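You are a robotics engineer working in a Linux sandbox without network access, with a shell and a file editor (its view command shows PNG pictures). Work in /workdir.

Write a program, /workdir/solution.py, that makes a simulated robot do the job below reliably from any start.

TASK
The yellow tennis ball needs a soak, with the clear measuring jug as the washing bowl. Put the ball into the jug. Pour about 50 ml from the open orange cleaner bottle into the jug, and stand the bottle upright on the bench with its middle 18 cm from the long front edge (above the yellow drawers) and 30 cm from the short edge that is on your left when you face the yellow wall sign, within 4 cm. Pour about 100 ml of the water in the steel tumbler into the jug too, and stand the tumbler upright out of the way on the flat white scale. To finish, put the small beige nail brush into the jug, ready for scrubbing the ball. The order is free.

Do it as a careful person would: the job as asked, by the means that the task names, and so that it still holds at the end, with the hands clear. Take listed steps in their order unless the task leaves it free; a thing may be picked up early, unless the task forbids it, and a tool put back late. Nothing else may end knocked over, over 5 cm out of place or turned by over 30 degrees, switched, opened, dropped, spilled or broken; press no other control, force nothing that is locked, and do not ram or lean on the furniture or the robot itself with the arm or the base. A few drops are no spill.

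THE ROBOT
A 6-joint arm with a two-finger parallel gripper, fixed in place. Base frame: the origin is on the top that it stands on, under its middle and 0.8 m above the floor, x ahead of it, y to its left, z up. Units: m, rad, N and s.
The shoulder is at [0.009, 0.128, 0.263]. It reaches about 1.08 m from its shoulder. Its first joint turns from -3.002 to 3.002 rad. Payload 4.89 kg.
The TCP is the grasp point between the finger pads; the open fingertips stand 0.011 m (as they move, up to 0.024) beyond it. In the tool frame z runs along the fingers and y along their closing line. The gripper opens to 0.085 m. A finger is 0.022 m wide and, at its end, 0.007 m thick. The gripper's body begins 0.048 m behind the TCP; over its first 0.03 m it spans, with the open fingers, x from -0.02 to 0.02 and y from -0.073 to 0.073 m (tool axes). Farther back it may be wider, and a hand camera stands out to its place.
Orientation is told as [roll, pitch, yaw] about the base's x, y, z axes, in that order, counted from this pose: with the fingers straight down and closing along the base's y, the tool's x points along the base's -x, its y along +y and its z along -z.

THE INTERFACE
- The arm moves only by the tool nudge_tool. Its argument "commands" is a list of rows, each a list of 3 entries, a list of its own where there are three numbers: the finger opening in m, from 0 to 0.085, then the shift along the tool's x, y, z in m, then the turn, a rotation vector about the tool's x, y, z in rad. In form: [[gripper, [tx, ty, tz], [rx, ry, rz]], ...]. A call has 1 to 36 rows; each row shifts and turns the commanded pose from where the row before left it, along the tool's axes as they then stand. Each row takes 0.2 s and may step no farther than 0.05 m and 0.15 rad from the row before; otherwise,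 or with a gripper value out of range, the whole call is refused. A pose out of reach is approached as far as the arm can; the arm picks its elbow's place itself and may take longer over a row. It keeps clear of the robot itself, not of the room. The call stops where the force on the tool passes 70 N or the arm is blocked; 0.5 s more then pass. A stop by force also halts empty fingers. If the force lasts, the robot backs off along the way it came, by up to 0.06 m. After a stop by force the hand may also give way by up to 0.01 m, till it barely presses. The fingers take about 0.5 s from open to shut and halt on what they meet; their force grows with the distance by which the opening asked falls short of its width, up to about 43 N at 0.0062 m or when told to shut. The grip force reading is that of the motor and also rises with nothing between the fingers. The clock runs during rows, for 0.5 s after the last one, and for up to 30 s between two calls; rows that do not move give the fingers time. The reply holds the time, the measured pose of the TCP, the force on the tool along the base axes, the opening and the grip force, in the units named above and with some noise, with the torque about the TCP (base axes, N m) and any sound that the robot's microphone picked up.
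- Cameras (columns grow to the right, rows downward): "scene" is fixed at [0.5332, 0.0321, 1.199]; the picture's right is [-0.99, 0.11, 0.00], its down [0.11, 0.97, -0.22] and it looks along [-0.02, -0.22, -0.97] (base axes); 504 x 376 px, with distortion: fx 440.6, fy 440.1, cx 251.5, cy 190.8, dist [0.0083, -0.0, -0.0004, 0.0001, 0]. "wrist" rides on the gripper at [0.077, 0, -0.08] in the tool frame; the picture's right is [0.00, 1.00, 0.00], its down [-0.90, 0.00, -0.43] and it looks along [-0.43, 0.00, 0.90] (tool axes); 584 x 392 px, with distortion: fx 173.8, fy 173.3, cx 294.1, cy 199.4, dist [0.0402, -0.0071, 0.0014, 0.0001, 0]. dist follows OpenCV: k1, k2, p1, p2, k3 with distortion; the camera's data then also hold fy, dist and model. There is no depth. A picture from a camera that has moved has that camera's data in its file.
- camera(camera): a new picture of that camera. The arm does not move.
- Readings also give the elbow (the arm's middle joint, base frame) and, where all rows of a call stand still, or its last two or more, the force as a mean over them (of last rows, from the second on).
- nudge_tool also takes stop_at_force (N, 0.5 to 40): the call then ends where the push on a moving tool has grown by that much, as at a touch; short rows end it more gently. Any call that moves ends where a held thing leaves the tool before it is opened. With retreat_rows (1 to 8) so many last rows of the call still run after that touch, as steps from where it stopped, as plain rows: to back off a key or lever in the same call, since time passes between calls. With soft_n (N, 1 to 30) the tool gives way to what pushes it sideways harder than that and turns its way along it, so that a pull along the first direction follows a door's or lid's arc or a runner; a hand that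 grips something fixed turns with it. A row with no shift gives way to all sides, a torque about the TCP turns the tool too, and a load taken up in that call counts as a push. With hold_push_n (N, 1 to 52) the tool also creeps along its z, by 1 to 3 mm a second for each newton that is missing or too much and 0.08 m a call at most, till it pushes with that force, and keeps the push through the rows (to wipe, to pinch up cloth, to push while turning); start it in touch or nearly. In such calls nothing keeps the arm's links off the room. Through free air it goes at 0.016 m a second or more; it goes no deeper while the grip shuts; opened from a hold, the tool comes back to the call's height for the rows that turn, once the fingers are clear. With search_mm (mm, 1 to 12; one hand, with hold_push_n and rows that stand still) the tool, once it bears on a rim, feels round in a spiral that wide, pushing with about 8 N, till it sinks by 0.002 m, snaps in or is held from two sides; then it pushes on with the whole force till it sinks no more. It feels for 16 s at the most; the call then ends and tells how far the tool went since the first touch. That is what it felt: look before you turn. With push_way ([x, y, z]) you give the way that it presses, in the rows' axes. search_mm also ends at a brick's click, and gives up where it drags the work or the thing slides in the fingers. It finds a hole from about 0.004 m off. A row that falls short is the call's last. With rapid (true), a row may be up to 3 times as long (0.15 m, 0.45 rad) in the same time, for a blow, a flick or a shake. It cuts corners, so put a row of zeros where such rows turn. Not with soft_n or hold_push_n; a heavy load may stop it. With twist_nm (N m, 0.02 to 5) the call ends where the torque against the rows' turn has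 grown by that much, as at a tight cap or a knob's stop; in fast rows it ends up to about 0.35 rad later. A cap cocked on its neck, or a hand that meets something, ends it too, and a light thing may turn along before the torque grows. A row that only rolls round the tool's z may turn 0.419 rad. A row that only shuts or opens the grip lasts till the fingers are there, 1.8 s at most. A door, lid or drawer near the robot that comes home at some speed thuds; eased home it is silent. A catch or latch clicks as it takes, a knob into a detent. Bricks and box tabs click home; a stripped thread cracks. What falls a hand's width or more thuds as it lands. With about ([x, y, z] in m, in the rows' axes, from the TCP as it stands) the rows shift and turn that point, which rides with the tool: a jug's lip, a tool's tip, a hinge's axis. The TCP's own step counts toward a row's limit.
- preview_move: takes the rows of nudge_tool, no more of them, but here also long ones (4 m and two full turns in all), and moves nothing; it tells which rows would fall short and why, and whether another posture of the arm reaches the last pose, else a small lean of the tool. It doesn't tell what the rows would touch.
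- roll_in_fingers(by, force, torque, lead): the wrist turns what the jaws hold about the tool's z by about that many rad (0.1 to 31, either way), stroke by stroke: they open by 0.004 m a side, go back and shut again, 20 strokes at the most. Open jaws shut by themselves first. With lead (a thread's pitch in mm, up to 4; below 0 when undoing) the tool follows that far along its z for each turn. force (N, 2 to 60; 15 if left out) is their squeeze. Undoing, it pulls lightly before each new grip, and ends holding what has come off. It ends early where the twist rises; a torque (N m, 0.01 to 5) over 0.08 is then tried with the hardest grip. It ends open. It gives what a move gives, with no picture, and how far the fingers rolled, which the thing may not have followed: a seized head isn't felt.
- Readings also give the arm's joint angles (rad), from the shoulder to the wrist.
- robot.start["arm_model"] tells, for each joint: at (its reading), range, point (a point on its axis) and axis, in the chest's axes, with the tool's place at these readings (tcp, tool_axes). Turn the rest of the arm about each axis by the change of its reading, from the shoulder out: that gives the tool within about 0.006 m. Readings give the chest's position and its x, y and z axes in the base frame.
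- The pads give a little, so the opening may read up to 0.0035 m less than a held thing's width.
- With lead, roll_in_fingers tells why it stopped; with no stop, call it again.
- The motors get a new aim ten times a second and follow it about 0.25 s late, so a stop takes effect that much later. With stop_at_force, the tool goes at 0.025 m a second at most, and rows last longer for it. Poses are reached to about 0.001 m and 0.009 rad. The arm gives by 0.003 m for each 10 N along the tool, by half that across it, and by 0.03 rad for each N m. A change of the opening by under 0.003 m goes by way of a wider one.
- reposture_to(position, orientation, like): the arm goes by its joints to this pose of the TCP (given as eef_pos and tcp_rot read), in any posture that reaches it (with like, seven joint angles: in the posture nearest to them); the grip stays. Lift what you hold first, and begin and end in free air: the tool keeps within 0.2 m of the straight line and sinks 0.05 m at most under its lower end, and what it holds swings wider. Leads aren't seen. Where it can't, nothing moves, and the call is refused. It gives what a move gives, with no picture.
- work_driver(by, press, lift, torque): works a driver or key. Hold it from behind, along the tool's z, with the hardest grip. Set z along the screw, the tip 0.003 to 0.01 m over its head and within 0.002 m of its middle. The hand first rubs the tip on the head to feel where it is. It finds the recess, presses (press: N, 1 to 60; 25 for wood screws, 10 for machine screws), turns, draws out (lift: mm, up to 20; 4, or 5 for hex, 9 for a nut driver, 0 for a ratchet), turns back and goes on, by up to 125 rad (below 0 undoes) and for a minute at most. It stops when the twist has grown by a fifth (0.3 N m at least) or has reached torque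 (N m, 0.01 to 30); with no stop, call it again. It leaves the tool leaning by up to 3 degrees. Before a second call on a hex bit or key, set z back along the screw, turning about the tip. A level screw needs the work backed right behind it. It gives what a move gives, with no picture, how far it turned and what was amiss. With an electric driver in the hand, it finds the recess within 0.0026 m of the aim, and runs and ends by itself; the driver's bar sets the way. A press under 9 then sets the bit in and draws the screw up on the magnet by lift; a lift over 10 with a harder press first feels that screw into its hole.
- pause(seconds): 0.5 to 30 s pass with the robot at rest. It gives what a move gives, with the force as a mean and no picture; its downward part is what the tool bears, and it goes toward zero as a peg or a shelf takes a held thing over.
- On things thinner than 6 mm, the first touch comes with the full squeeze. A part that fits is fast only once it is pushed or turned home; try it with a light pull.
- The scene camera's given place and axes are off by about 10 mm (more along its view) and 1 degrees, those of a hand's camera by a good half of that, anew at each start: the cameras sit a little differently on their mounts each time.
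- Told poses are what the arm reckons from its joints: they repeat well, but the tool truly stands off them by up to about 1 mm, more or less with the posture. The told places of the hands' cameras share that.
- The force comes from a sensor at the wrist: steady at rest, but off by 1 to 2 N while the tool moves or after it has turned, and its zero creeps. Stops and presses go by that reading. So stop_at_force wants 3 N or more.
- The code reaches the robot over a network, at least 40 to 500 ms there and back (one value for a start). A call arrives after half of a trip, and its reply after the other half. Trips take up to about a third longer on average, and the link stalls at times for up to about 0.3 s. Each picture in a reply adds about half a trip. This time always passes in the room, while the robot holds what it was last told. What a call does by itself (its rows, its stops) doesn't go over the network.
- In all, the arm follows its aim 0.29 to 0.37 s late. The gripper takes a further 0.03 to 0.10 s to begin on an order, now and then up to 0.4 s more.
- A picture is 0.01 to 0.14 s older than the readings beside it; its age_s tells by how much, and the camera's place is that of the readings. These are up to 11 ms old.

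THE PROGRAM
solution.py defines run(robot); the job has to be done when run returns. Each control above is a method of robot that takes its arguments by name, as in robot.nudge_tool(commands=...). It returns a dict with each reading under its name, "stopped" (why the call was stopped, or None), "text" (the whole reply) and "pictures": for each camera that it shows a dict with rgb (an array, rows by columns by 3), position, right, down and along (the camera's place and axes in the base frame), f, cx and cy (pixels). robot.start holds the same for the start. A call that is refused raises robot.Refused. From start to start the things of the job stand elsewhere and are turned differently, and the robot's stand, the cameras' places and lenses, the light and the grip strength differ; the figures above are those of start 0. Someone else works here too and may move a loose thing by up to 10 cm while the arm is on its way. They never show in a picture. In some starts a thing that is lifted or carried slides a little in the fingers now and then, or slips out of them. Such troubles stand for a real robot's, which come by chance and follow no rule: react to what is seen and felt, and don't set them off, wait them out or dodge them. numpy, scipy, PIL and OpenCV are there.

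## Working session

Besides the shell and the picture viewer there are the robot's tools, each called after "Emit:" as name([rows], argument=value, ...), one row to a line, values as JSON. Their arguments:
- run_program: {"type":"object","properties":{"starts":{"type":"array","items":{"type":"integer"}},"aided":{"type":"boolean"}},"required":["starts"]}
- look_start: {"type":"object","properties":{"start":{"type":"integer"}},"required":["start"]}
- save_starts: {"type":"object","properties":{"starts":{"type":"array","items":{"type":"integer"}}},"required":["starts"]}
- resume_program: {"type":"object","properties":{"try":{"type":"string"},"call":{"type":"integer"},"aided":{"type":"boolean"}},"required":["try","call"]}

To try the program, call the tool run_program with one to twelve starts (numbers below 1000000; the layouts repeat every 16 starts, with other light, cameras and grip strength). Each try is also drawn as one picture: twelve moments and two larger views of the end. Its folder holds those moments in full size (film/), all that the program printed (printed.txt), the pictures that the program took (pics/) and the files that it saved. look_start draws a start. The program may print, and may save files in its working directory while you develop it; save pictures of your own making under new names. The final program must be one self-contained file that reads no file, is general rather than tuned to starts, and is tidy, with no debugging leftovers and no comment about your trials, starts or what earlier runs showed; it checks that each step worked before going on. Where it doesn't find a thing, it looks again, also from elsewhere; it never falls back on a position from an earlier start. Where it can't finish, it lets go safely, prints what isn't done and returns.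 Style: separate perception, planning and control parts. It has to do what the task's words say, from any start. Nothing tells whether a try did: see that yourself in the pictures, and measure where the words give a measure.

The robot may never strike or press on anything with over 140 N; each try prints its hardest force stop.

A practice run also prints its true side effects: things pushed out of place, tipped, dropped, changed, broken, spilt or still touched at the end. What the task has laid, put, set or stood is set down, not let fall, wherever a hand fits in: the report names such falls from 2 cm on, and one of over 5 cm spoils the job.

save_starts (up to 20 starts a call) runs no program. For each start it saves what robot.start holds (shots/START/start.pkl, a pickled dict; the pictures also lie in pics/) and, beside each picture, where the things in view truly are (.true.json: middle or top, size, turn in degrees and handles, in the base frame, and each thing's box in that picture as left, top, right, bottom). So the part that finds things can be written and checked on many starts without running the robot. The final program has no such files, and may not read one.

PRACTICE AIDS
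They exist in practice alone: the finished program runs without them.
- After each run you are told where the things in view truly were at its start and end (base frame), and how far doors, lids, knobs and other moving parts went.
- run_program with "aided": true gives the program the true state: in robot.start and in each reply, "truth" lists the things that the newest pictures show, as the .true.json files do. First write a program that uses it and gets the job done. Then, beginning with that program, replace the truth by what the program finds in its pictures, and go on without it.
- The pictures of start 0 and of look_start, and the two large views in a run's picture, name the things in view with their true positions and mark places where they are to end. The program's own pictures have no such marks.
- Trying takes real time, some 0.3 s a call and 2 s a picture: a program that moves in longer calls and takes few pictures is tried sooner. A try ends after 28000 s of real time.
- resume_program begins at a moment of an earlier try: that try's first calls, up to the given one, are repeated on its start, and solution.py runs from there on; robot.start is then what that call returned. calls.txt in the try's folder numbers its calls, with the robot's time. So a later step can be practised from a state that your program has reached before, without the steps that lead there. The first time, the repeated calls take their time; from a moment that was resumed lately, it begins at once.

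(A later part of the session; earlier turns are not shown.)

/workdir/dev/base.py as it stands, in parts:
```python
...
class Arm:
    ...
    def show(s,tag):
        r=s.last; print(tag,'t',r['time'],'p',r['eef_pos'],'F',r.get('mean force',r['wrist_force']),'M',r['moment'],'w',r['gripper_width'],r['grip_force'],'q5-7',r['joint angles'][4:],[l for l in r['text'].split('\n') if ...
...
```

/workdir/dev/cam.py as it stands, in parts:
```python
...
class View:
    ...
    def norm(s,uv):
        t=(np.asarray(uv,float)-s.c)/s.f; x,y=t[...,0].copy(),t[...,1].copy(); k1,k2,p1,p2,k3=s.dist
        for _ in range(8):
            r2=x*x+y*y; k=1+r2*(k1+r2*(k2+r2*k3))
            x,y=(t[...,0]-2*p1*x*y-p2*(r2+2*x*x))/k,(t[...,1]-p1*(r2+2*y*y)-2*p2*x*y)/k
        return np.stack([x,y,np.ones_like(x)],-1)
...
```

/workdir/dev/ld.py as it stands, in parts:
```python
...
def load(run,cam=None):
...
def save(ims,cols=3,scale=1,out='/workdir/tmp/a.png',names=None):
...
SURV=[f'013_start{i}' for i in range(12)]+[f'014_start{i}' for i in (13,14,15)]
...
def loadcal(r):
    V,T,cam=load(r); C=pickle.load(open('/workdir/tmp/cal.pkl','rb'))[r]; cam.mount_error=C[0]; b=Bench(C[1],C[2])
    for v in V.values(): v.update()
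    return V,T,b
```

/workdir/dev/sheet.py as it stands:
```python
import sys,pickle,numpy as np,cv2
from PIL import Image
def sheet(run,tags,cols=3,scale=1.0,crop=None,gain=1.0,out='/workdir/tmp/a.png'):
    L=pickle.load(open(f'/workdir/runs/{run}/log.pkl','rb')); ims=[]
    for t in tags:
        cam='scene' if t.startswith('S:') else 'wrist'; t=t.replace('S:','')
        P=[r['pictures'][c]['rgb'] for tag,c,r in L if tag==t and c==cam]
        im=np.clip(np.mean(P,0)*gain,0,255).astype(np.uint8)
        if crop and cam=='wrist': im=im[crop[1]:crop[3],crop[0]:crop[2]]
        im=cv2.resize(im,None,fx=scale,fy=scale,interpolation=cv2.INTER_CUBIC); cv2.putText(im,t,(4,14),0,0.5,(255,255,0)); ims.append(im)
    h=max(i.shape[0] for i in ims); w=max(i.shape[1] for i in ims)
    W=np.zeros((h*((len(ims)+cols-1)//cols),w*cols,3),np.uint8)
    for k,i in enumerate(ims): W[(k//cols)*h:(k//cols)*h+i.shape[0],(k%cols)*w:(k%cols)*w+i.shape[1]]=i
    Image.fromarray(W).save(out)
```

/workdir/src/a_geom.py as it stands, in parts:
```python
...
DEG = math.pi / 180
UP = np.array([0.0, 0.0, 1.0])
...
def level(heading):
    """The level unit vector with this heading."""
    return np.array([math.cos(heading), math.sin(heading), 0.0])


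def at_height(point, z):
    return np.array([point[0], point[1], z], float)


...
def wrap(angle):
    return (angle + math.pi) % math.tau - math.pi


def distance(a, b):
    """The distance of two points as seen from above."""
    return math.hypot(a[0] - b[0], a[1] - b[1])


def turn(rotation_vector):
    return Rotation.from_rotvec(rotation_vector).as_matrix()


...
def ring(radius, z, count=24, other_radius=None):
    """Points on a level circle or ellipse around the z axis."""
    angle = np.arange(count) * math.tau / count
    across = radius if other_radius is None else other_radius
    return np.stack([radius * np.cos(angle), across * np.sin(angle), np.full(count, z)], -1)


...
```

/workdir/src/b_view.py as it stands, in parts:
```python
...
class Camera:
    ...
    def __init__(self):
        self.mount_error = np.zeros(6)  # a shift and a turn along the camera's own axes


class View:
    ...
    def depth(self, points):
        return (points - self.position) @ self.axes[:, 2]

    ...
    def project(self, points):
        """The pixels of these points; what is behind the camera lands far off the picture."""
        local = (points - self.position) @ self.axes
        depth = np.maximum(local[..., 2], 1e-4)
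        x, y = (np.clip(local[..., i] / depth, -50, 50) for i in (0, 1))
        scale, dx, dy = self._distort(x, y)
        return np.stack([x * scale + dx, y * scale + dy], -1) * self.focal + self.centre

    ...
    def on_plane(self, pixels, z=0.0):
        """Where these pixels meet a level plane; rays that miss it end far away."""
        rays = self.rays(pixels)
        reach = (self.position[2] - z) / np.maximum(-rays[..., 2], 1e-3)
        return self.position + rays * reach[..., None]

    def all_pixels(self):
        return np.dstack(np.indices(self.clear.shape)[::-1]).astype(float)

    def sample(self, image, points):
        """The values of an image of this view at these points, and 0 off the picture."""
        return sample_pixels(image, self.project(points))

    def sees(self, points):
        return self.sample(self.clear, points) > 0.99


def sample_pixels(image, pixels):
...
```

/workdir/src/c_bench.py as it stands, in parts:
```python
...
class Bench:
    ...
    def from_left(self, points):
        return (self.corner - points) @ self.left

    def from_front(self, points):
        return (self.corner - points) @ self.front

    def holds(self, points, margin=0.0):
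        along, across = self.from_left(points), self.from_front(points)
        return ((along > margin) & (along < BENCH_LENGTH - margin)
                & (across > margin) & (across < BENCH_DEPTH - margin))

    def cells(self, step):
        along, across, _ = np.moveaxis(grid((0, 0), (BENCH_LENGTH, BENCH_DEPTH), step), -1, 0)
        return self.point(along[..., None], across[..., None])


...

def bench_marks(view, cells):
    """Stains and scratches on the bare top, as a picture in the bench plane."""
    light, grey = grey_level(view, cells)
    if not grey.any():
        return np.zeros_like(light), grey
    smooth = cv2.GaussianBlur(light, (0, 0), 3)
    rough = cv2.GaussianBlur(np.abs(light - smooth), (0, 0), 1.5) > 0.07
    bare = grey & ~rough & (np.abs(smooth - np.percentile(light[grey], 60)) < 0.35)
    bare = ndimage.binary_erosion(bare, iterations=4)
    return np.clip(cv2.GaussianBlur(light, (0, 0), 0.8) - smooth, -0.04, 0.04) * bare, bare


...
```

View /workdir/tmp/a.png

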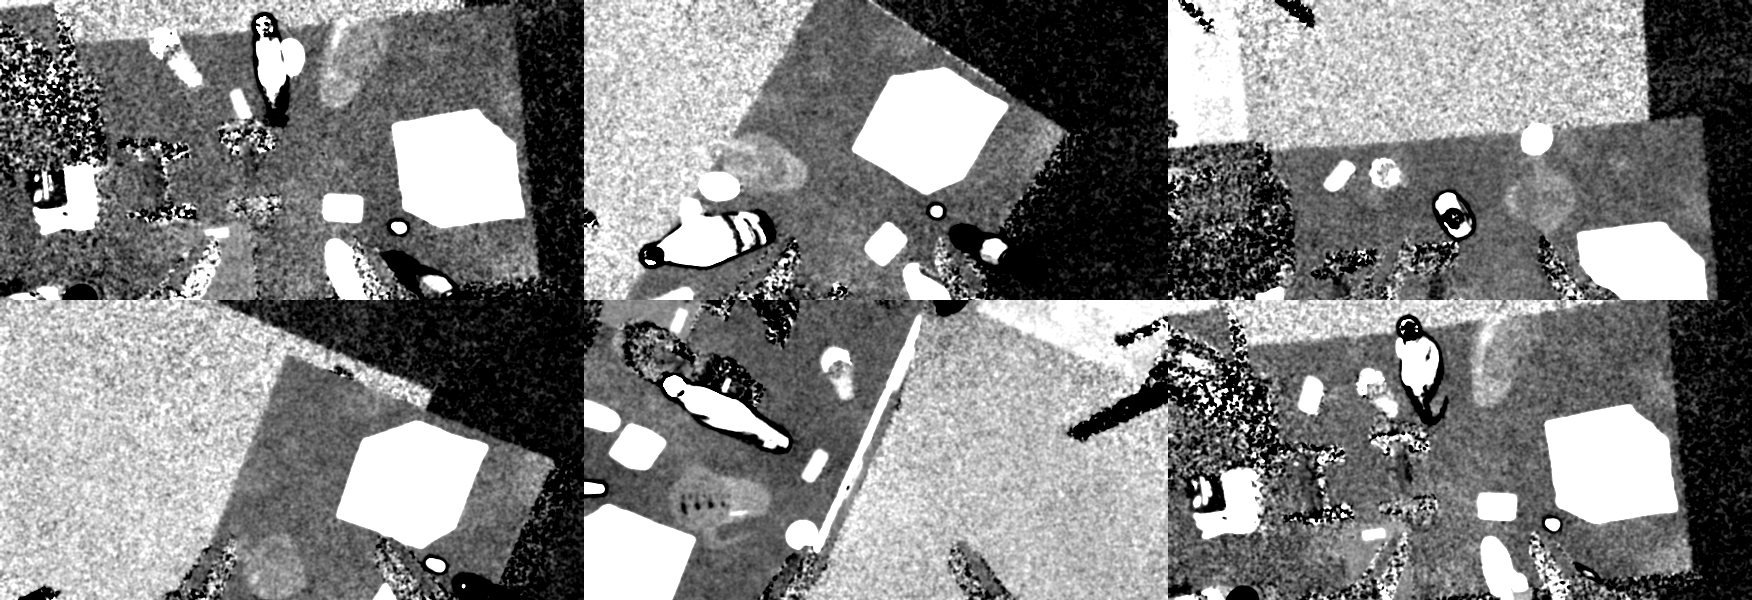

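```bash
cd /workdir; python3 - <<'EOF'
s=open('src/c_bench.py').read()
s=s.replace('''def bench_marks(''','''class Colours:
    """A view's colours relative to the bench top, which takes out exposure and colour cast."""

    def __init__(self, view, bench):
        self.view = view
        self.over_bench = bench.holds(view.on_plane(view.all_pixels()), 0.008)
        brightness = view.rgb.mean(-1)
        grey = view.clear & self.over_bench & (np.ptp(view.rgb, axis=-1) < 0.3 * brightness)
        grey &= brightness > 0.5 * np.percentile(brightness[view.clear], 90)
        if grey.sum() > 1500:
            usual = np.percentile(brightness[grey], 65)
            view.camera.bench_colour = np.median(
                view.rgb[grey & (np.abs(brightness - usual) < 0.1 * usual)], axis=0)
        self.rgb = view.rgb / view.camera.bench_colour
        self.hue, self.saturation, self.value = cv2.split(
            cv2.cvtColor(self.rgb, cv2.COLOR_RGB2HSV))
        red, green, blue = cv2.split(np.log(cv2.GaussianBlur(self.rgb, (0, 0), 1) + 0.02))
        self.green_tint = green - (red + blue) / 2

    def bare_bench(self):
        return self.over_bench & (self.saturation < 0.12) & (np.abs(self.value - 0.97) < 0.35)


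def bench_marks(''')
open('src/c_bench.py','w').write(s)
s=open('src/b_view.py').read()
s=s.replace("own axes\n","own axes\n        self.bench_colour = np.full(3, 128, np.float32)\n")
open('src/b_view.py','w').write(s)
EOF
cat > src/d_things.py <<'EOF'


# ======================================================================================
# Perception: the things of the job
# ======================================================================================

BALL_RADIUS = 0.033
BRUSH_SIZE = (0.095, 0.036, 0.034)
SCALE_SIZE = (0.22, 0.17, 0.018)
BOTTLE_HEIGHT, BOTTLE_MOUTH = 0.233, 0.0165
TUMBLER_HEIGHT, TUMBLER_FOOT, TUMBLER_RIM = 0.106, 0.026, 0.036
JUG_HEIGHT, JUG_FOOT, JUG_RIM = 0.145, 0.048, 0.06


def ramp(values, low, high):
    """0 up to low and 1 from high on; falling where high is the smaller one."""
    return np.clip((values - low) / (high - low), 0, 1)


def band(values, low, high, soft):
    return ramp(values, low - soft, low) * ramp(values, high + soft, high)


def rounded_block(length, width, corner, bottom, top):
    circle = ring(corner, 0.0, 16)
    outline = circle + np.sign(circle.round(9)) * [length / 2 - corner, width / 2 - corner, 0]
    return np.vstack([outline + bottom * UP, outline + top * UP])


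def ball_likeness(c):
    return band(c.hue, 58, 72, 5) * ramp(c.saturation, 0.2, 0.75) * ramp(c.value, 0.3, 0.5), True


def brush_likeness(c):
    tone = band(c.hue, 29, 36, 4) * ramp(c.saturation, 0.12, 0.42) * ramp(c.saturation, 0.7, 0.55)
    return tone * ramp(c.value, 0.4, 0.8), True


def bottle_likeness(c):
    return ramp(c.hue, 34, 29) * ramp(c.saturation, 0.25, 0.8) * ramp(c.value, 0.06, 0.12), True


def tumbler_likeness(c):
    olive = ramp(c.green_tint, 0.005, 0.025) * ramp(c.saturation * c.value, 0.2, 0.12)
    return olive * ramp(c.value, 0.85, 0.55), c.over_bench


def jug_likeness(c):
    bare = ndimage.binary_erosion(c.bare_bench(), iterations=2)
    return np.clip(c.green_tint / 0.013, -0.5, 1.5), bare


def scale_likeness(c):
    return ramp(c.value, 1.0, 1.3) * ramp(c.saturation, 0.25, 0.15), True


@dataclass(frozen=True)
class Kind:
    """What a thing looks like. Its own axes stand on the bench, with x along its length."""
    name: str
    hulls: list  # convex bodies that make up the outline
    core: np.ndarray  # points that are inside it however it is turned
    likeness: object  # Colours -> (how much each pixel looks like it, where that can be told)
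    turns: int = 0  # the turns to start a search from; none for a round thing


BALL = Kind("ball", [np.vstack([ring(BALL_RADIUS * math.sin(a), BALL_RADIUS * (1 - math.cos(a)), 32)
                                for a in np.linspace(0.1, math.pi - 0.1, 16)])],
            ring(0.02, BALL_RADIUS, 6), ball_likeness)
BRUSH = Kind("brush", [rounded_block(*BRUSH_SIZE[:2], 0.012, 0.014, BRUSH_SIZE[2] - 0.001)],
             ring(0.012, 0.028, 6), brush_likeness, 6)
BOTTLE = Kind("bottle",
              [np.vstack([ring(a, z, 32, b) for z, a, b in (
                  (0.003, 0.047, 0.029), (0.02, 0.05, 0.031), (0.15, 0.05, 0.031),
                  (0.18, 0.038, 0.026), (0.21, 0.018, 0.017))]),
               np.vstack([ring(BOTTLE_MOUTH, 0.2), ring(BOTTLE_MOUTH, BOTTLE_HEIGHT)])],
              np.vstack([ring(0.012, z, 3) for z in (0.02, 0.14, 0.17, 0.2, 0.22)]),
              bottle_likeness, 4)
TUMBLER = Kind("tumbler",
               [np.vstack([ring(TUMBLER_FOOT, 0.0, 32), ring(TUMBLER_RIM, TUMBLER_HEIGHT, 32)])],
               np.vstack([ring(0.018, 0.015, 4), ring(0.022, 0.05, 4), ring(0.026, 0.1, 6)]),
               tumbler_likeness)
JUG = Kind("jug", [np.vstack([ring(JUG_FOOT, 0.0, 40), ring(JUG_RIM, JUG_HEIGHT, 40)])],
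           np.vstack([ring(0.035, 0.01, 6), ring(0.04, 0.07, 6), ring(0.048, 0.135, 8)]),
           jug_likeness)
SCALE = Kind("scale", [rounded_block(*SCALE_SIZE[:2], 0.015, 0.008, SCALE_SIZE[2])],
             np.vstack([ring(0.035, SCALE_SIZE[2], 6), ring(0.07, SCALE_SIZE[2], 12)]),
             scale_likeness, 6)


@dataclass(frozen=True)
class Thing:
    """A thing where it stands. The match is the share of its outline that the pictures show."""
    kind: Kind
    foot: np.ndarray
    yaw: float = 0.0
    match: float = 0.0

    def to_base(self, own_points):
        return self.foot + own_points @ turn(self.yaw * UP).T

    def to_own(self, points):
        return (points - self.foot) @ turn(self.yaw * UP)

    def hulls(self):
        return [self.to_base(hull) for hull in self.kind.hulls]


def outline(view, hulls, spacing=0.005):
    """The points that draw the bodies' outline in a view, and its outward normals in pixels."""
    polygons, points, normals = [], [], []
    for hull in hulls:
        pixels = view.project(hull).astype(np.float32)
        order = cv2.convexHull(pixels, returnPoints=False)[:, 0]
        corners = hull[np.append(order, order[0])]
        way = np.append(0, np.cumsum(np.linalg.norm(np.diff(corners, axis=0), axis=1)))
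        stations = np.arange(0, way[-1], spacing)
        line = np.column_stack([np.interp(stations, way, corners[:, i]) for i in range(3)])
        tangent = view.project(np.roll(line, -1, 0)) - view.project(np.roll(line, 1, 0))
        tangent /= np.linalg.norm(tangent, axis=1, keepdims=True) + 1e-9
        polygons.append(pixels[order])
        points.append(line)
        normals.append(tangent[:, ::-1] * [1, -1])
    points, normals = np.vstack(points), np.vstack(normals)
    if len(hulls) > 1:
        outside = [all(cv2.pointPolygonTest(p, tuple(pixel), False) < 0 for p in polygons)
                   for pixel in view.project(points) + 1.5 * normals]
        points, normals = points[outside], normals[outside]
    return points, normals


class Finder:
    """Finds one kind of thing in a set of views by fitting its outline to them."""

    def __init__(self, kind, colours):
        self.kind = kind
        self.views = [c.view for c in colours]
        self.images = []
        for c in colours:
            likeness, known = kind.likeness(c)
            self.images.append(np.dstack([likeness, known & c.view.clear]).astype(np.float32))

    def search(self, cells, count=4):
        """The best match among the spots where the colours of all views agree most."""
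        votes = np.zeros(cells.shape[:2])
        weights = np.zeros(cells.shape[:2])
        for view, image in zip(self.views, self.images):
            likeness, known = np.moveaxis(view.sample(image, cells[:, :, None] + self.kind.core),
                                          -1, 0)
            votes += (np.minimum(likeness, 1) * known).mean(-1)
            weights += known.mean(-1)
        votes = ndimage.gaussian_filter(votes / (weights + 0.15 * len(self.views)), 0.8)
        peaks = np.argwhere(votes == ndimage.maximum_filter(votes, 7))
        peaks = sorted(map(tuple, peaks), key=lambda peak: -votes[peak])[:count]
        found = []
        for peak in (p for p in peaks if votes[p] >= 0.5 * votes[peaks[0]]):
            yaws = np.arange(max(self.kind.turns, 1)) * math.pi / max(self.kind.turns, 1)
            rough = [self.fit(Thing(self.kind, cells[peak], yaw), 0.024) for yaw in yaws]
            found.append(self.refine(max(rough, key=lambda thing: thing.match)))
        return max(found, key=lambda thing: thing.match)

    def refine(self, thing):
        for reach in (0.016, 0.008, 0.004):
            thing = self.fit(thing, reach)
        return thing

    def fit(self, thing, reach):
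        """Moves a thing by about this reach at most, to where its outline has most contrast."""
        half, side = 12, 4
        offsets = np.arange(-half - side, half + side + 1) * reach / half
        kernel = np.concatenate([-np.ones(side), [0], np.ones(side)]) / side
        contrasts, slopes, counted = [], [], 0.0
        for view, image in zip(self.views, self.images):
            if view.depth(np.vstack(thing.hulls())).min() < 0.01:
                continue
            points, normals = outline(view, thing.hulls())
            pixels = view.project(points)
            scale = np.maximum(view.focal[0] / view.depth(points), 2.0 * half / side / reach)
            across = (offsets * scale[:, None])[..., None] * normals[:, None]
            likeness, known = np.moveaxis(sample_pixels(image, pixels[:, None] + across), -1, 0)
            usable = ndimage.minimum_filter1d(known, len(kernel))[:, side:-side] > 0.99
            contrasts.append(ndimage.convolve1d(likeness, kernel)[:, side:-side] * usable)
            counted += usable[:, half].sum()
            moves = [[1, 0, 0], [0, 1, 0]]
            if self.kind.turns:
                moves.append(np.cross(UP, points - thing.foot) / 0.05)
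            slopes.append(np.column_stack([
                ((view.project(points + 1e-4 * np.array(move)) - pixels) * normals).sum(1)
                for move in moves]) * (half / 1e-4 / scale[:, None]))
        if counted < 15:
            return replace(thing, match=0.0)
        contrasts, slopes = np.vstack(contrasts), np.vstack(slopes)
        rows = np.arange(len(slopes))

        def mismatch(move):
            return -ndimage.map_coordinates(contrasts, [rows, half + slopes @ move], order=1).sum()

        count = slopes.shape[1]
        simplex = np.vstack([np.zeros(count), 0.4 * np.eye(count)]) - 0.1
        best = optimize.minimize(mismatch, np.zeros(count), method="Nelder-Mead", options={
            "initial_simplex": simplex, "xatol": 0.01, "fatol": 1.0})
        x, y, spin = np.append(best.x, 0)[:3] * reach
        return Thing(self.kind, thing.foot + [x, y, 0], thing.yaw + spin / 0.05,
                     -best.fun / (counted + 10))
EOF
cat >> dev/ld.py <<'EOF'
def truething(T,k):
    n={'ball':'tennis ball','brush':'nail brush','bottle':'cleaner bottle','tumbler':'steel tumbler','jug':'measuring jug','scale':'kitchen scale pan'}[k.name]
    t=T[n]; p=at_height(t.get('centre') or t['top'],0); y=t['yaw']*DEG
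    if k.name=='jug': p=p-0.015*level(y)
    if k.name=='scale': y-=math.pi/2; p=p+0.018*level(y)
    return Thing(k,p,y)
EOF
cat > tmp/t.py <<'EOF'
exec(open('/workdir/dev/ld.py').read())
for r in SURV:
    V,T,b=loadcal(r); t0=time.time(); C=[Colours(v,b) for v in V.values()]; s=r[-2:]+' %.1fs'%(time.time()-t0)
    for k in (BALL,BRUSH,BOTTLE,TUMBLER,JUG,SCALE):
        t=Finder(k,C).search(b.cells(0.01)); g=truething(T,k); e=(t.foot-g.foot)*1000
        s+=' |%s %4.1f %4.1f'%(k.name[:2],e[0],e[1])+(' %3.0f°'%(wrap(2*(t.yaw-g.yaw))/2/DEG) if k.turns else '')+' %.2f'%t.match
    print(s,'%.1fs'%(time.time()-t0))
EOF
python3 tmp/t.py
```

```text
t0 0.7s |ba -0.1 -0.7 0.63 |br  0.2 -1.6   0° 0.64 |bo -0.3 -1.0  -1° 0.45 |tu -1.1 -1.3 0.38 |ju -0.3 -1.5 0.57 |sc -0.3  0.0  -0° 0.52 1.9s
t1 0.7s |ba -1.0  0.4 0.65 |br -0.5  0.4   1° 0.59 |bo -0.8  0.4  -2° 0.44 |tu -0.7 -0.1 0.43 |ju -0.3  0.8 0.56 |sc -2.1  0.8  -0° 0.62 1.7s
t2 0.6s |ba  0.1  0.0 0.51 |br  0.1  0.1   0° 0.59 |bo -0.1  0.2  -1° 0.45 |tu -3.0 -1.3 0.33 |ju -0.2  0.0 0.55 |sc -0.3 -36.1  -1° 0.38 1.7s
t3 0.6s |ba -0.3  0.2 0.64 |br -0.3 -0.2   0° 0.63 |bo -0.6  0.7  -1° 0.47 |tu -0.8  1.3 0.48 |ju  0.6 -1.3 0.57 |sc -1.4 -0.1   0° 0.71 1.8s
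t4 0.7s |ba  1.8 -0.2 0.64 |br  1.4 -0.8  -1° 0.69 |bo  1.3  0.3  -2° 0.45 |tu  0.4 -1.8 0.43 |ju  2.1 -1.8 0.60 |sc  0.6 -2.1   0° 0.70 1.7s
t5 0.6s |ba  0.7  0.5 0.64 |br  0.5 -0.5  -0° 0.65 |bo  0.3 -0.1   2° 0.45 |tu  0.9  0.6 0.34 |ju  0.5 -0.4 0.54 |sc  0.1 -0.1   0° 0.51 1.7s
t6 0.6s |ba -0.2  0.5 0.57 |br  0.7  0.5  -0° 0.57 |bo  0.0  0.5  -2° 0.46 |tu  0.5 -1.2 0.44 |ju  0.0 -0.8 0.64 |sc -0.9  0.7  -0° 0.68 1.6s
t7 0.6s |ba  0.1  0.0 0.66 |br  0.2  0.2   1° 0.66 |bo  0.3  0.4  -0° 0.46 |tu  0.2 -0.3 0.43 |ju -0.5  0.0 0.55 |sc -0.3  1.2   0° 0.55 1.7s
t8 0.6s |ba  0.0  0.4 0.70 |br -0.2 -0.7  -0° 0.68 |bo -0.4  0.0   0° 0.40 |tu  0.8 -1.6 0.32 |ju -0.3 -0.0 0.51 |sc  0.2  0.3  -0° 0.56 1.7s
t9 0.6s |ba  0.6  0.6 0.69 |br  0.8 -0.8  -1° 0.62 |bo  0.3 -0.3   1° 0.39 |tu -1.2 -0.1 0.41 |ju  0.5 -0.9 0.53 |sc -0.4 -0.4  -0° 0.70 1.7s
10 0.6s |ba -1.0  2.7 0.62 |br -0.7  1.2   0° 0.60 |bo -1.1  2.0   0° 0.42 |tu -1.4  3.0 0.42 |ju -1.0  0.8 0.53 |sc -0.6  2.7  -0° 0.73 1.6s
11 0.6s |ba -0.3  0.5 0.59 |br  0.4 -1.2  -0° 0.54 |bo -0.4 -0.1  -1° 0.41 |tu  0.1  0.2 0.39 |ju  0.7 -0.7 0.56 |sc  0.1  0.3   0° 0.66 1.7s
13 0.6s |ba -0.3 -0.3 0.66 |br -0.1 -0.0   1° 0.65 |bo -0.6 -0.6  -1° 0.43 |tu -0.6 -2.5 0.48 |ju  0.3 -2.2 0.57 |sc -0.6  0.1   0° 0.54 1.7s
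14 0.7s |ba -1.0  0.2 0.65 |br -1.4 -0.0   0° 0.57 |bo -1.3  0.2  -0° 0.41 |tu -1.4 -1.6 0.42 |ju -1.3 -0.5 0.54 |sc -1.9 -37.4  -1° 0.38 1.7s
15 0.6s |ba -1.6  1.4 0.63 |br -1.5  1.2  -0° 0.68 |bo -1.0  1.7  -1° 0.46 |tu -1.6 -0.5 0.50 |ju -1.4  1.0 0.54 |sc -1.1 -37.0  -0° 0.42 1.7s
```

```bash
cd /workdir; python3 - <<'EOF'
s=open('src/d_things.py').read()
s=s.replace("rough = [self.fit(Thing(self.kind, cells[peak], yaw), 0.024) for yaw in yaws]","""reach = max(0.024, 0.5 * self.kind.hulls[0][:, 0].max())
            rough = [self.fit(Thing(self.kind, cells[peak], yaw), reach) for yaw in yaws]""")
s=s.replace("return ramp(c.value, 1.0, 1.3) * ramp(c.saturation, 0.25, 0.15), True","""white = ramp(c.value, 1.0, 1.3) * ramp(c.saturation, 0.25, 0.15)
    return ndimage.grey_closing(white, 15), True""")
s+='''

def handle_heading(jug, colours):
    """Which way the jug's handle points: where its tint shows outside the body's outline."""
    headings = np.arange(0, 360, 5) * DEG
    points = np.array([jug.foot + level(h) * JUG_HANDLE[:, :1] + UP * JUG_HANDLE[:, 2:]
                       for h in headings])
    votes, weights = np.zeros(len(headings)), np.zeros(len(headings))
    for c in colours:
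        likeness, known = jug_likeness(c)
        known = (known & c.view.clear).astype(np.uint8)
        body = cv2.convexHull(c.view.project(jug.hulls()[0]).round().astype(np.int32))
        cv2.fillConvexPoly(known, body, 0)
        seen = c.view.sample(ndimage.minimum_filter(known, 3), points)
        votes += (c.view.sample(likeness, points) * seen).sum(1)
        weights += seen.sum(1)
    return headings[np.argmax(votes / (weights + 10))]


def clutter_heights(colours, cells, step):
    """How high things stand on each cell: up to where two views look past them."""
    backdrops = [ndimage.minimum_filter(c.view.clear & (c.saturation < 0.2) & (c.value > 0.42)
                                        & (c.value < 1.35), 2).astype(np.float32) for c in colours]
    heights = np.zeros(cells.shape[:2])
    standing = np.ones(cells.shape[:2], bool)
    for z in np.arange(step / 2, TALLEST_CLUTTER, step):
        points = cells[standing] + z * UP
        looks_past = sum(c.view.sample(backdrop, points) for c, backdrop in zip(colours, backdrops))
        standing[standing] = looks_past < 1.5
        heights[standing] = z + step / 2
        if not standing.any():
            break
    return ndimage.grey_closing(ndimage.grey_opening(heights, 2), 4)
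'''
s=s.replace("JUG_HEIGHT, JUG_FOOT, JUG_RIM = 0.145, 0.048, 0.06\n","""JUG_HEIGHT, JUG_FOOT, JUG_RIM = 0.145, 0.048, 0.06
JUG_HANDLE = np.array([[0.072, 0, 0.128], [0.084, 0, 0.126], [0.094, 0, 0.116], [0.096, 0, 0.1],
                       [0.095, 0, 0.085], [0.094, 0, 0.07], [0.092, 0, 0.055], [0.09, 0, 0.04]])
TALLEST_CLUTTER = 0.3
""")
open('src/d_things.py','w').write(s)
EOF
cat > tmp/t.py <<'EOF'
exec(open('/workdir/dev/ld.py').read())
ims=[]; s=''
for r in SURV:
    V,T,b=loadcal(r); C=[Colours(v,b) for v in V.values()]
    t=Finder(SCALE,C).search(b.cells(0.01)); g=truething(T,SCALE); j=Finder(JUG,C).search(b.cells(0.01))
    s+='%s sc %.0f %.2f handle %.0f | '%(r[-2:],distance(t.foot,g.foot)*1000,t.match,wrap(handle_heading(j,C)-truething(T,JUG).yaw)/DEG)
    if r[-2:] in('t1','t4','t5','14'):
        t0=time.time(); H=clutter_heights(C,b.cells(0.005),0.005); print(time.time()-t0)
        im=cv2.applyColorMap(np.clip(H/0.3*255,0,255).astype(np.uint8),cv2.COLORMAP_TURBO)[...,::-1]; ims.append(im.swapaxes(0,1)[:,::-1])
print(s)
save(ims,2,2.6)
EOF
python3 tmp/t.py
```

```text
0.16973280906677246
0.17723536491394043
0.19364428520202637
0.1932535171508789
t0 sc 0 0.51 handle -5 | t1 sc 2 0.61 handle 0 | t2 sc 1 0.66 handle 0 | t3 sc 1 0.71 handle -1 | t4 sc 2 0.68 handle 0 | t5 sc 0 0.51 handle 0 | t6 sc 1 0.67 handle 0 | t7 sc 2 0.55 handle 1 | t8 sc 0 0.55 handle 0 | t9 sc 0 0.69 handle 0 | 10 sc 3 0.71 handle 0 | 11 sc 1 0.65 handle 3 | 13 sc 1 0.54 handle 3 | 14 sc 2 0.60 handle 0 | 15 sc 1 0.69 handle 0 | 
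```

View /workdir/tmp/a.png

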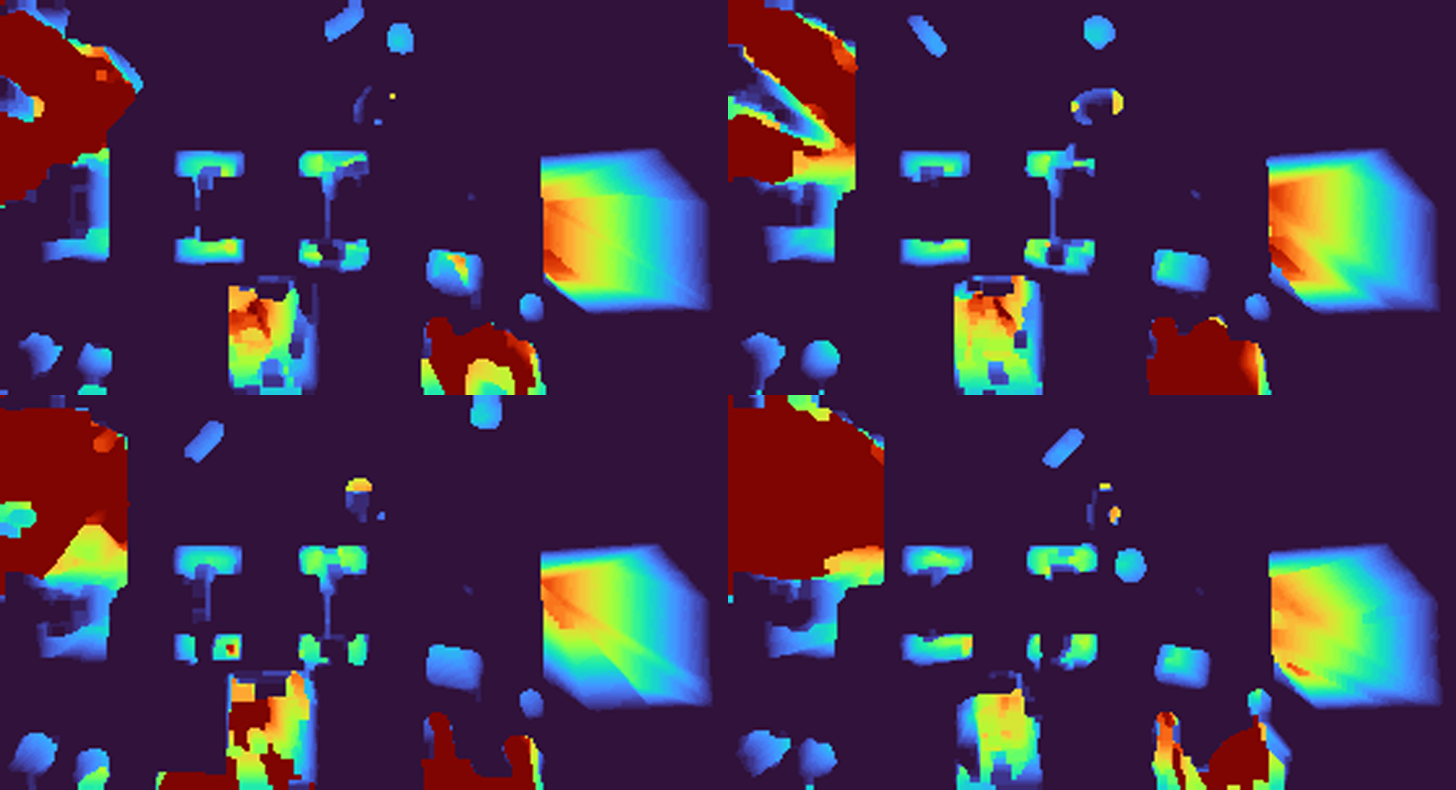

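```bash
cd /workdir; python3 - <<'EOF'
s=open('src/d_things.py').read()
a=s.index('def clutter_heights')
s=s[:a]+'''def carve(views, backdrops, cells, step):
    """The height on each cell up to which the views do not look past whatever stands there."""
    heights = np.zeros(cells.shape[:2])
    standing = np.ones(cells.shape[:2], bool)
    for z in np.arange(step / 2, TALLEST_CLUTTER, step):
        points = cells[standing] + z * UP
        past = sum(view.sample(backdrop, points) for view, backdrop in zip(views, backdrops))
        standing[standing] = past < np.maximum(1.5, 0.22 * sum(v.sees(points) for v in views))
        heights[standing] = z + step / 2
        if not standing.any():
            break
    return heights


def clutter_heights(colours, bench, step):
    """A height map of all that stands on the bench.

    Outlines alone put a tent over a flat thing. Such a thing is known by hiding none of the
    bench around it, and then counts as a low backdrop.
    """
    cells = bench.cells(step)
    views = [c.view for c in colours]
    plain = [c.view.clear & (c.saturation < 0.2) & (c.value > 0.42) for c in colours]
    plain = [ndimage.minimum_filter(ndimage.binary_opening(p, iterations=3), 2) for p in plain]
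    in_sight = np.array([view.sees(cells) for view in views])
    bare = np.array([view.sample(p, cells) > 0.5 for view, p in zip(views, plain)])
    hidden = (in_sight & ~bare).sum(0) / np.maximum(in_sight.sum(0), 1)
    patches, count = ndimage.label(hidden > 0.7)
    flat = np.zeros(hidden.shape, bool)
    for patch in (patches == label for label in range(1, count + 1)):
        way = ndimage.distance_transform_edt(~patch) * step
        if patch.sum() * step ** 2 > 0.01 and hidden[(way > 0.01) & (way < 0.02)].mean() < 0.15:
            flat |= way < 0.01
    for view, backdrop in zip(views, plain):
        spots = view.on_plane(view.all_pixels())
        index = np.dstack([bench.from_front(spots), bench.from_left(spots)]) / step
        backdrop |= view.clear & (sample_pixels(flat, index) > 0.5)
    heights = carve(views, [p.astype(np.float32) for p in plain], cells, step)
    return np.maximum(ndimage.grey_opening(heights, 2), 0.025 * flat)
'''
open('src/d_things.py','w').write(s)
EOF
cat > tmp/t.py <<'EOF'
exec(open('/workdir/dev/ld.py').read())
ims=[]; s=''
for r in SURV:
    if r[-2:] in('t1','t4','t5','14','t2','10'):
        V,T,b=loadcal(r); C=[Colours(v,b) for v in V.values()]
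        t0=time.time(); H=clutter_heights(C,b,0.005); print(time.time()-t0)
        im=cv2.applyColorMap(np.clip(H/0.3*255,0,255).astype(np.uint8),cv2.COLORMAP_TURBO)[...,::-1]; ims.append(im.swapaxes(0,1)[:,::-1])
save(ims,3,2)
EOF
python3 tmp/t.py
```

```text
0.6568238735198975
0.6504783630371094
0.6522119045257568
0.7048172950744629
0.6264567375183105
0.7016632556915283
```

View /workdir/tmp/a.png

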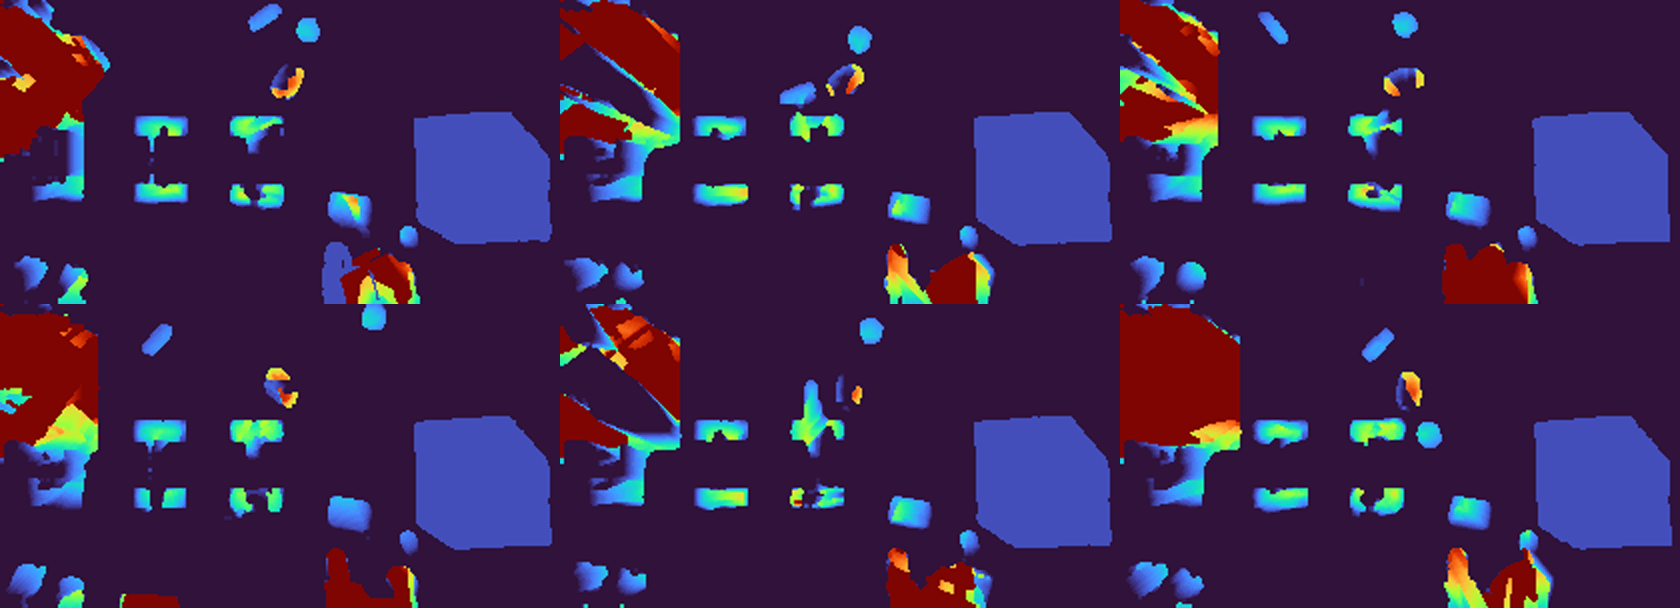

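```bash
cd /workdir; sed -i 's/step \*\* 2 > 0.01 and/step ** 2 > 0.02 and/' src/d_things.py; python3 -c "
import pickle
for r in ('007_start0','010_start0','012_start10','011_start2'):
    L=pickle.load(open(f'runs/{r}/log.pkl','rb')); t=[]
    for a,c,x in L:
        if c=='wrist' and a not in t: t.append(a)
    print(r,t)
"; cat dev/e5.py | head -30
```

```text
007_start0 ['pre', 'at', 'grip', 'lift0_0.005', 'lift0_0.01', 'lift0_0.02', 'lift0_0.03', 'lift0_0.04', 'lift0_0.06', 'lift0_0.08', 'lift0_0.12', 'lift0_0.17', 'w0_open', 'w0', 'p35', 'q35', 'p40', 'q40', 'p45', 'q45', 'p50', 'q50', 'p55', 'q55', 'p60', 'q60', 'p64', 'q64', 'p68', 'q68', 'p72', 'q72', 'after', 'w1_open', 'w1']
010_start0 ['grip', 'p88_0', 'p88_1', 'p88_2', 'p89_0', 'p89_1', 'p89_2', 'p90_0', 'p90_1', 'p90_2', 'p91_0', 'p91_1', 'p91_2', 'p92_0', 'p92_1', 'p92_2', 'p93_0', 'p93_1', 'p93_2', 'p94_0', 'p94_1', 'p94_2', 'back88', 'w1', 'jugside', 'jugtop']
012_start10 ['grip', 'lift', 't60', 't75', 't85', 'u88', 'u91', 'u94', 'u96', 'u98', 'h0', 'h1', 'h2', 'h3', 'h4', 'h5', 'd94', 'd90', 'd86', 'd82', 'd78', 'e0', 'e1', 'e2', 'b60', 'b0', 'w1']
011_start2 ['pre', 'at', 'up0', 'up1', 'up2', 'up3', 'up4', 'up5', 'up6', 'up7']
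def run(robot):
    a=Arm(robot); d=math.radians; H=0.145
    T=np.array([0.6,-0.08,H]); R=tool(d(-90),d(60),d(180)); back=np.array([0,0.006,0])
    a.go([0.6,0.2,0.35],tool(d(-90),d(20),d(180)))
    for k in range(3):
        a.go(T-R[:,2]*0.15,R,g=0.085); T[:2]=a.true('cleaner',tag='pre')['centre'][:2]; a.go(T-R[:,2]*0.15,R)
        a.go(T+back,R,v=0.01,stop_at_force=6); a.shot(tag='at'); a.show('at')
        a.go(a.p,R,g=0.0,hold=4); a.shot(tag='grip'); a.show('grip'); G=a.p.copy()
        for h in (0.01,0.03,0.08,0.17):
            a.go(G+[0,0,h],R,v=0.01); a.show(h); t=a.true('cleaner',tag='lift%d_%g'%(k,h)); print('   ',t and (t['centre'],t['tilt']))
            if a.last['gripper_width']<0.05: break
        else: break
        a.go(T-R[:,2]*0.15,R)
    off=G-[T[0],T[1],0]
    def weigh(tag):
        Rs=tool(d(-110),d(60),d(180)); S=np.array([0.4,-0.518,0.018])+Rs@R.T@off
        a.go([0.55,-0.05,0.35],R,v=0.025,w=0.05)
        a.go(S+[0,0,0.17],Rs,v=0.025,w=0.05)
        a.go(S+[0,0,0.01],Rs,v=0.02)
        a.go(S-[0,0,0.01],Rs,v=0.002,stop_at_force=3); a.show('down')
        a.go(a.p,Rs,g=0.085,hold=4); p=a.p.copy()
        a.shot(tag=tag+'_open')
        a.go(p-Rs[:,2]*0.1,Rs,v=0.02)
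        a.go(p-Rs[:,2]*0.15,Rs,v=0.02,hold=4); a.shot(tag=tag); a.shot('scene',tag=tag)
        a.go(S,Rs,v=0.01); a.go(S,Rs,g=0,hold=4)
        a.go(S+[0,0,0.17],Rs,v=0.02); a.go([0.55,-0.05,0.35],R,v=0.025,w=0.05)
    weigh('w0')
    R2=tool(d(-60),d(60),d(180)); fw=np.array([math.cos(d(-60)),math.sin(d(-60)),0]); ax=np.cross([0,0,1],fw)
    lip=R.T@(np.array([0,-0.016,0.233])-off)
    def pose(th,z):
```

```bash
cd /workdir; python3 -c "
import sys; sys.path.insert(0,'dev')
from sheet import sheet
sheet('007_start0',['grip','lift0_0.17','q35','q45','q50','q55','p60','q60','q64','p72','q72','after'],cols=4,scale=1.5,crop=(140,60,450,330),gain=1.5)"
```

```text
(no output)
```

View /workdir/tmp/a.png

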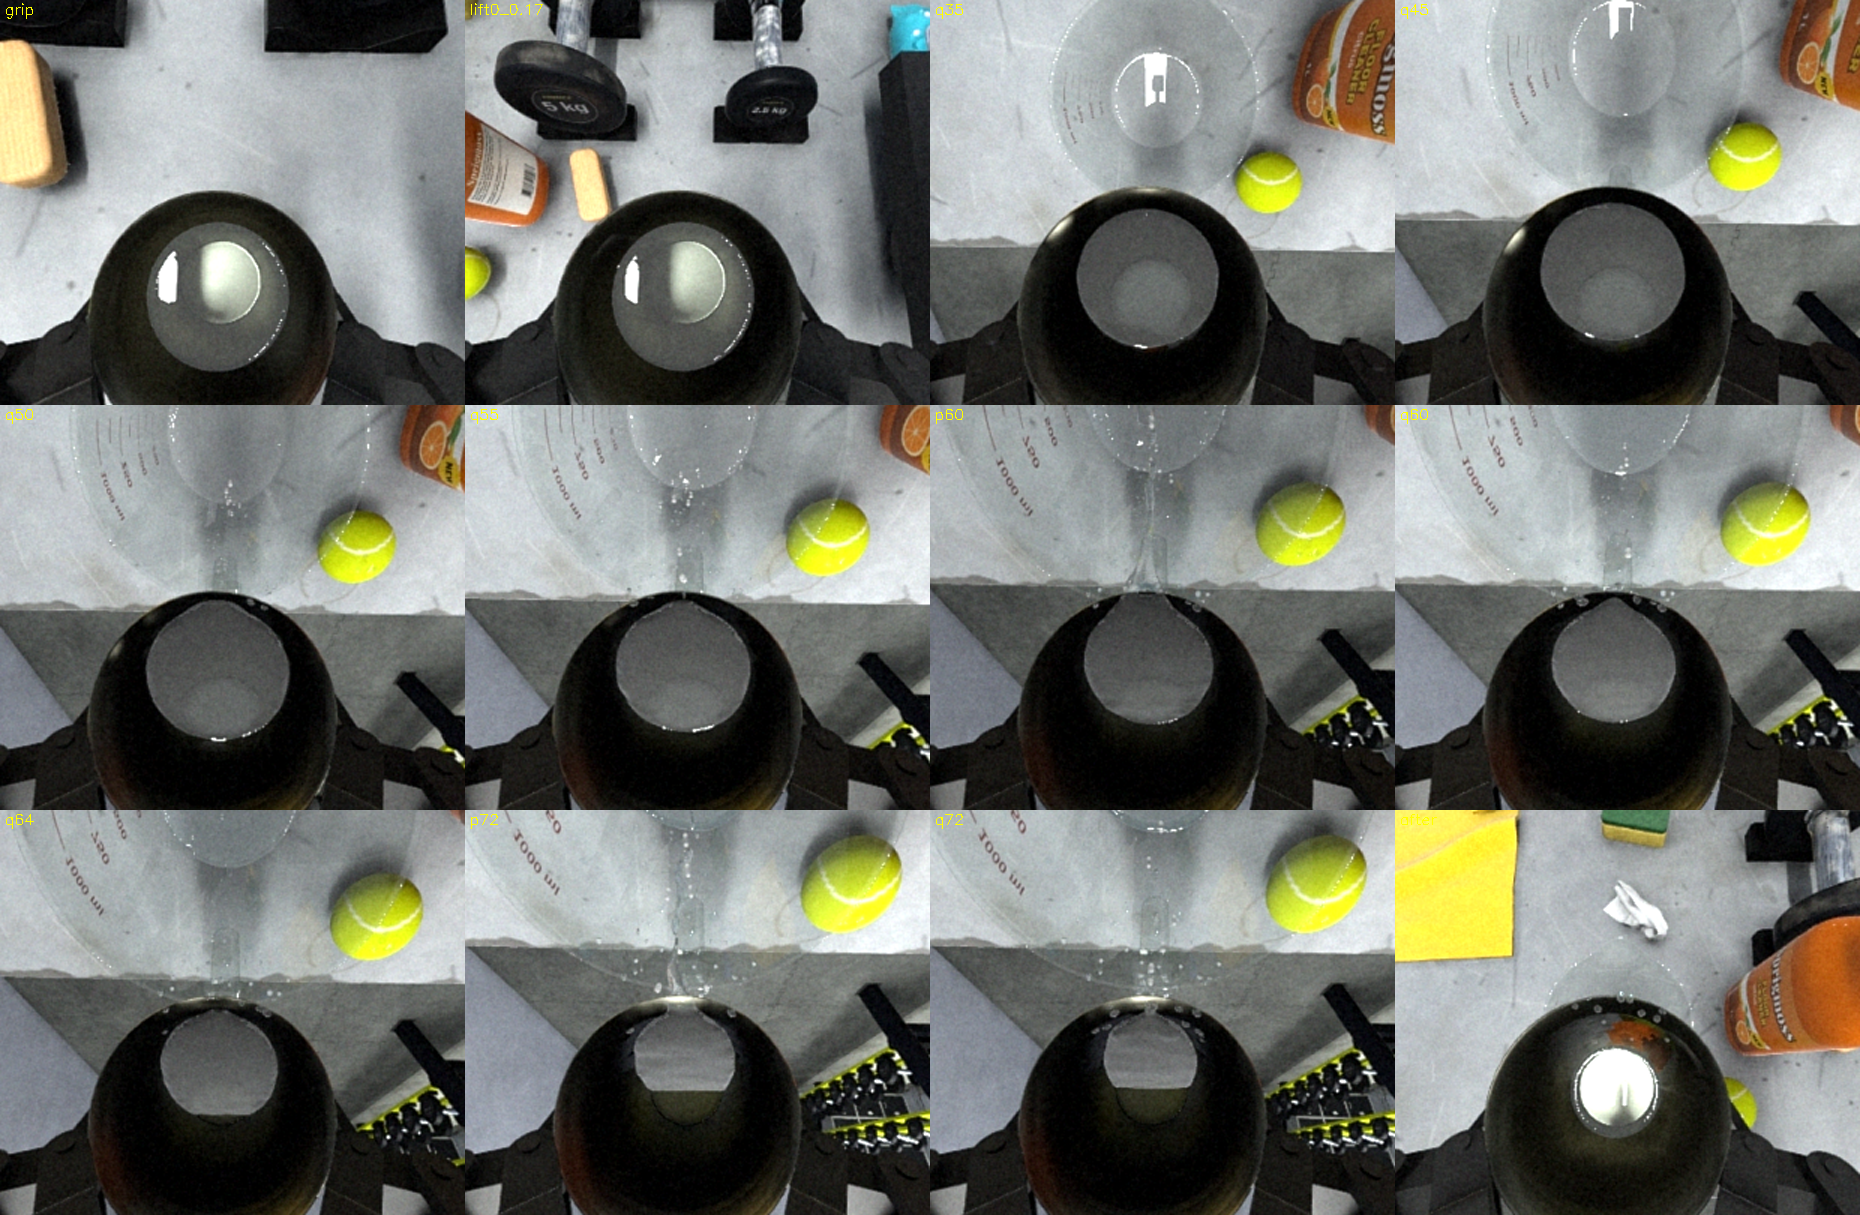

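```bash
cd /workdir; python3 -c "
import sys; sys.path.insert(0,'dev')
from sheet import sheet
sheet('012_start10',['grip','lift','t60','t75','t85','u88','u91','u94','u96','h5','d90','b60'],cols=4,scale=0.8,gain=1.4)"
```

```text
(no output)
```

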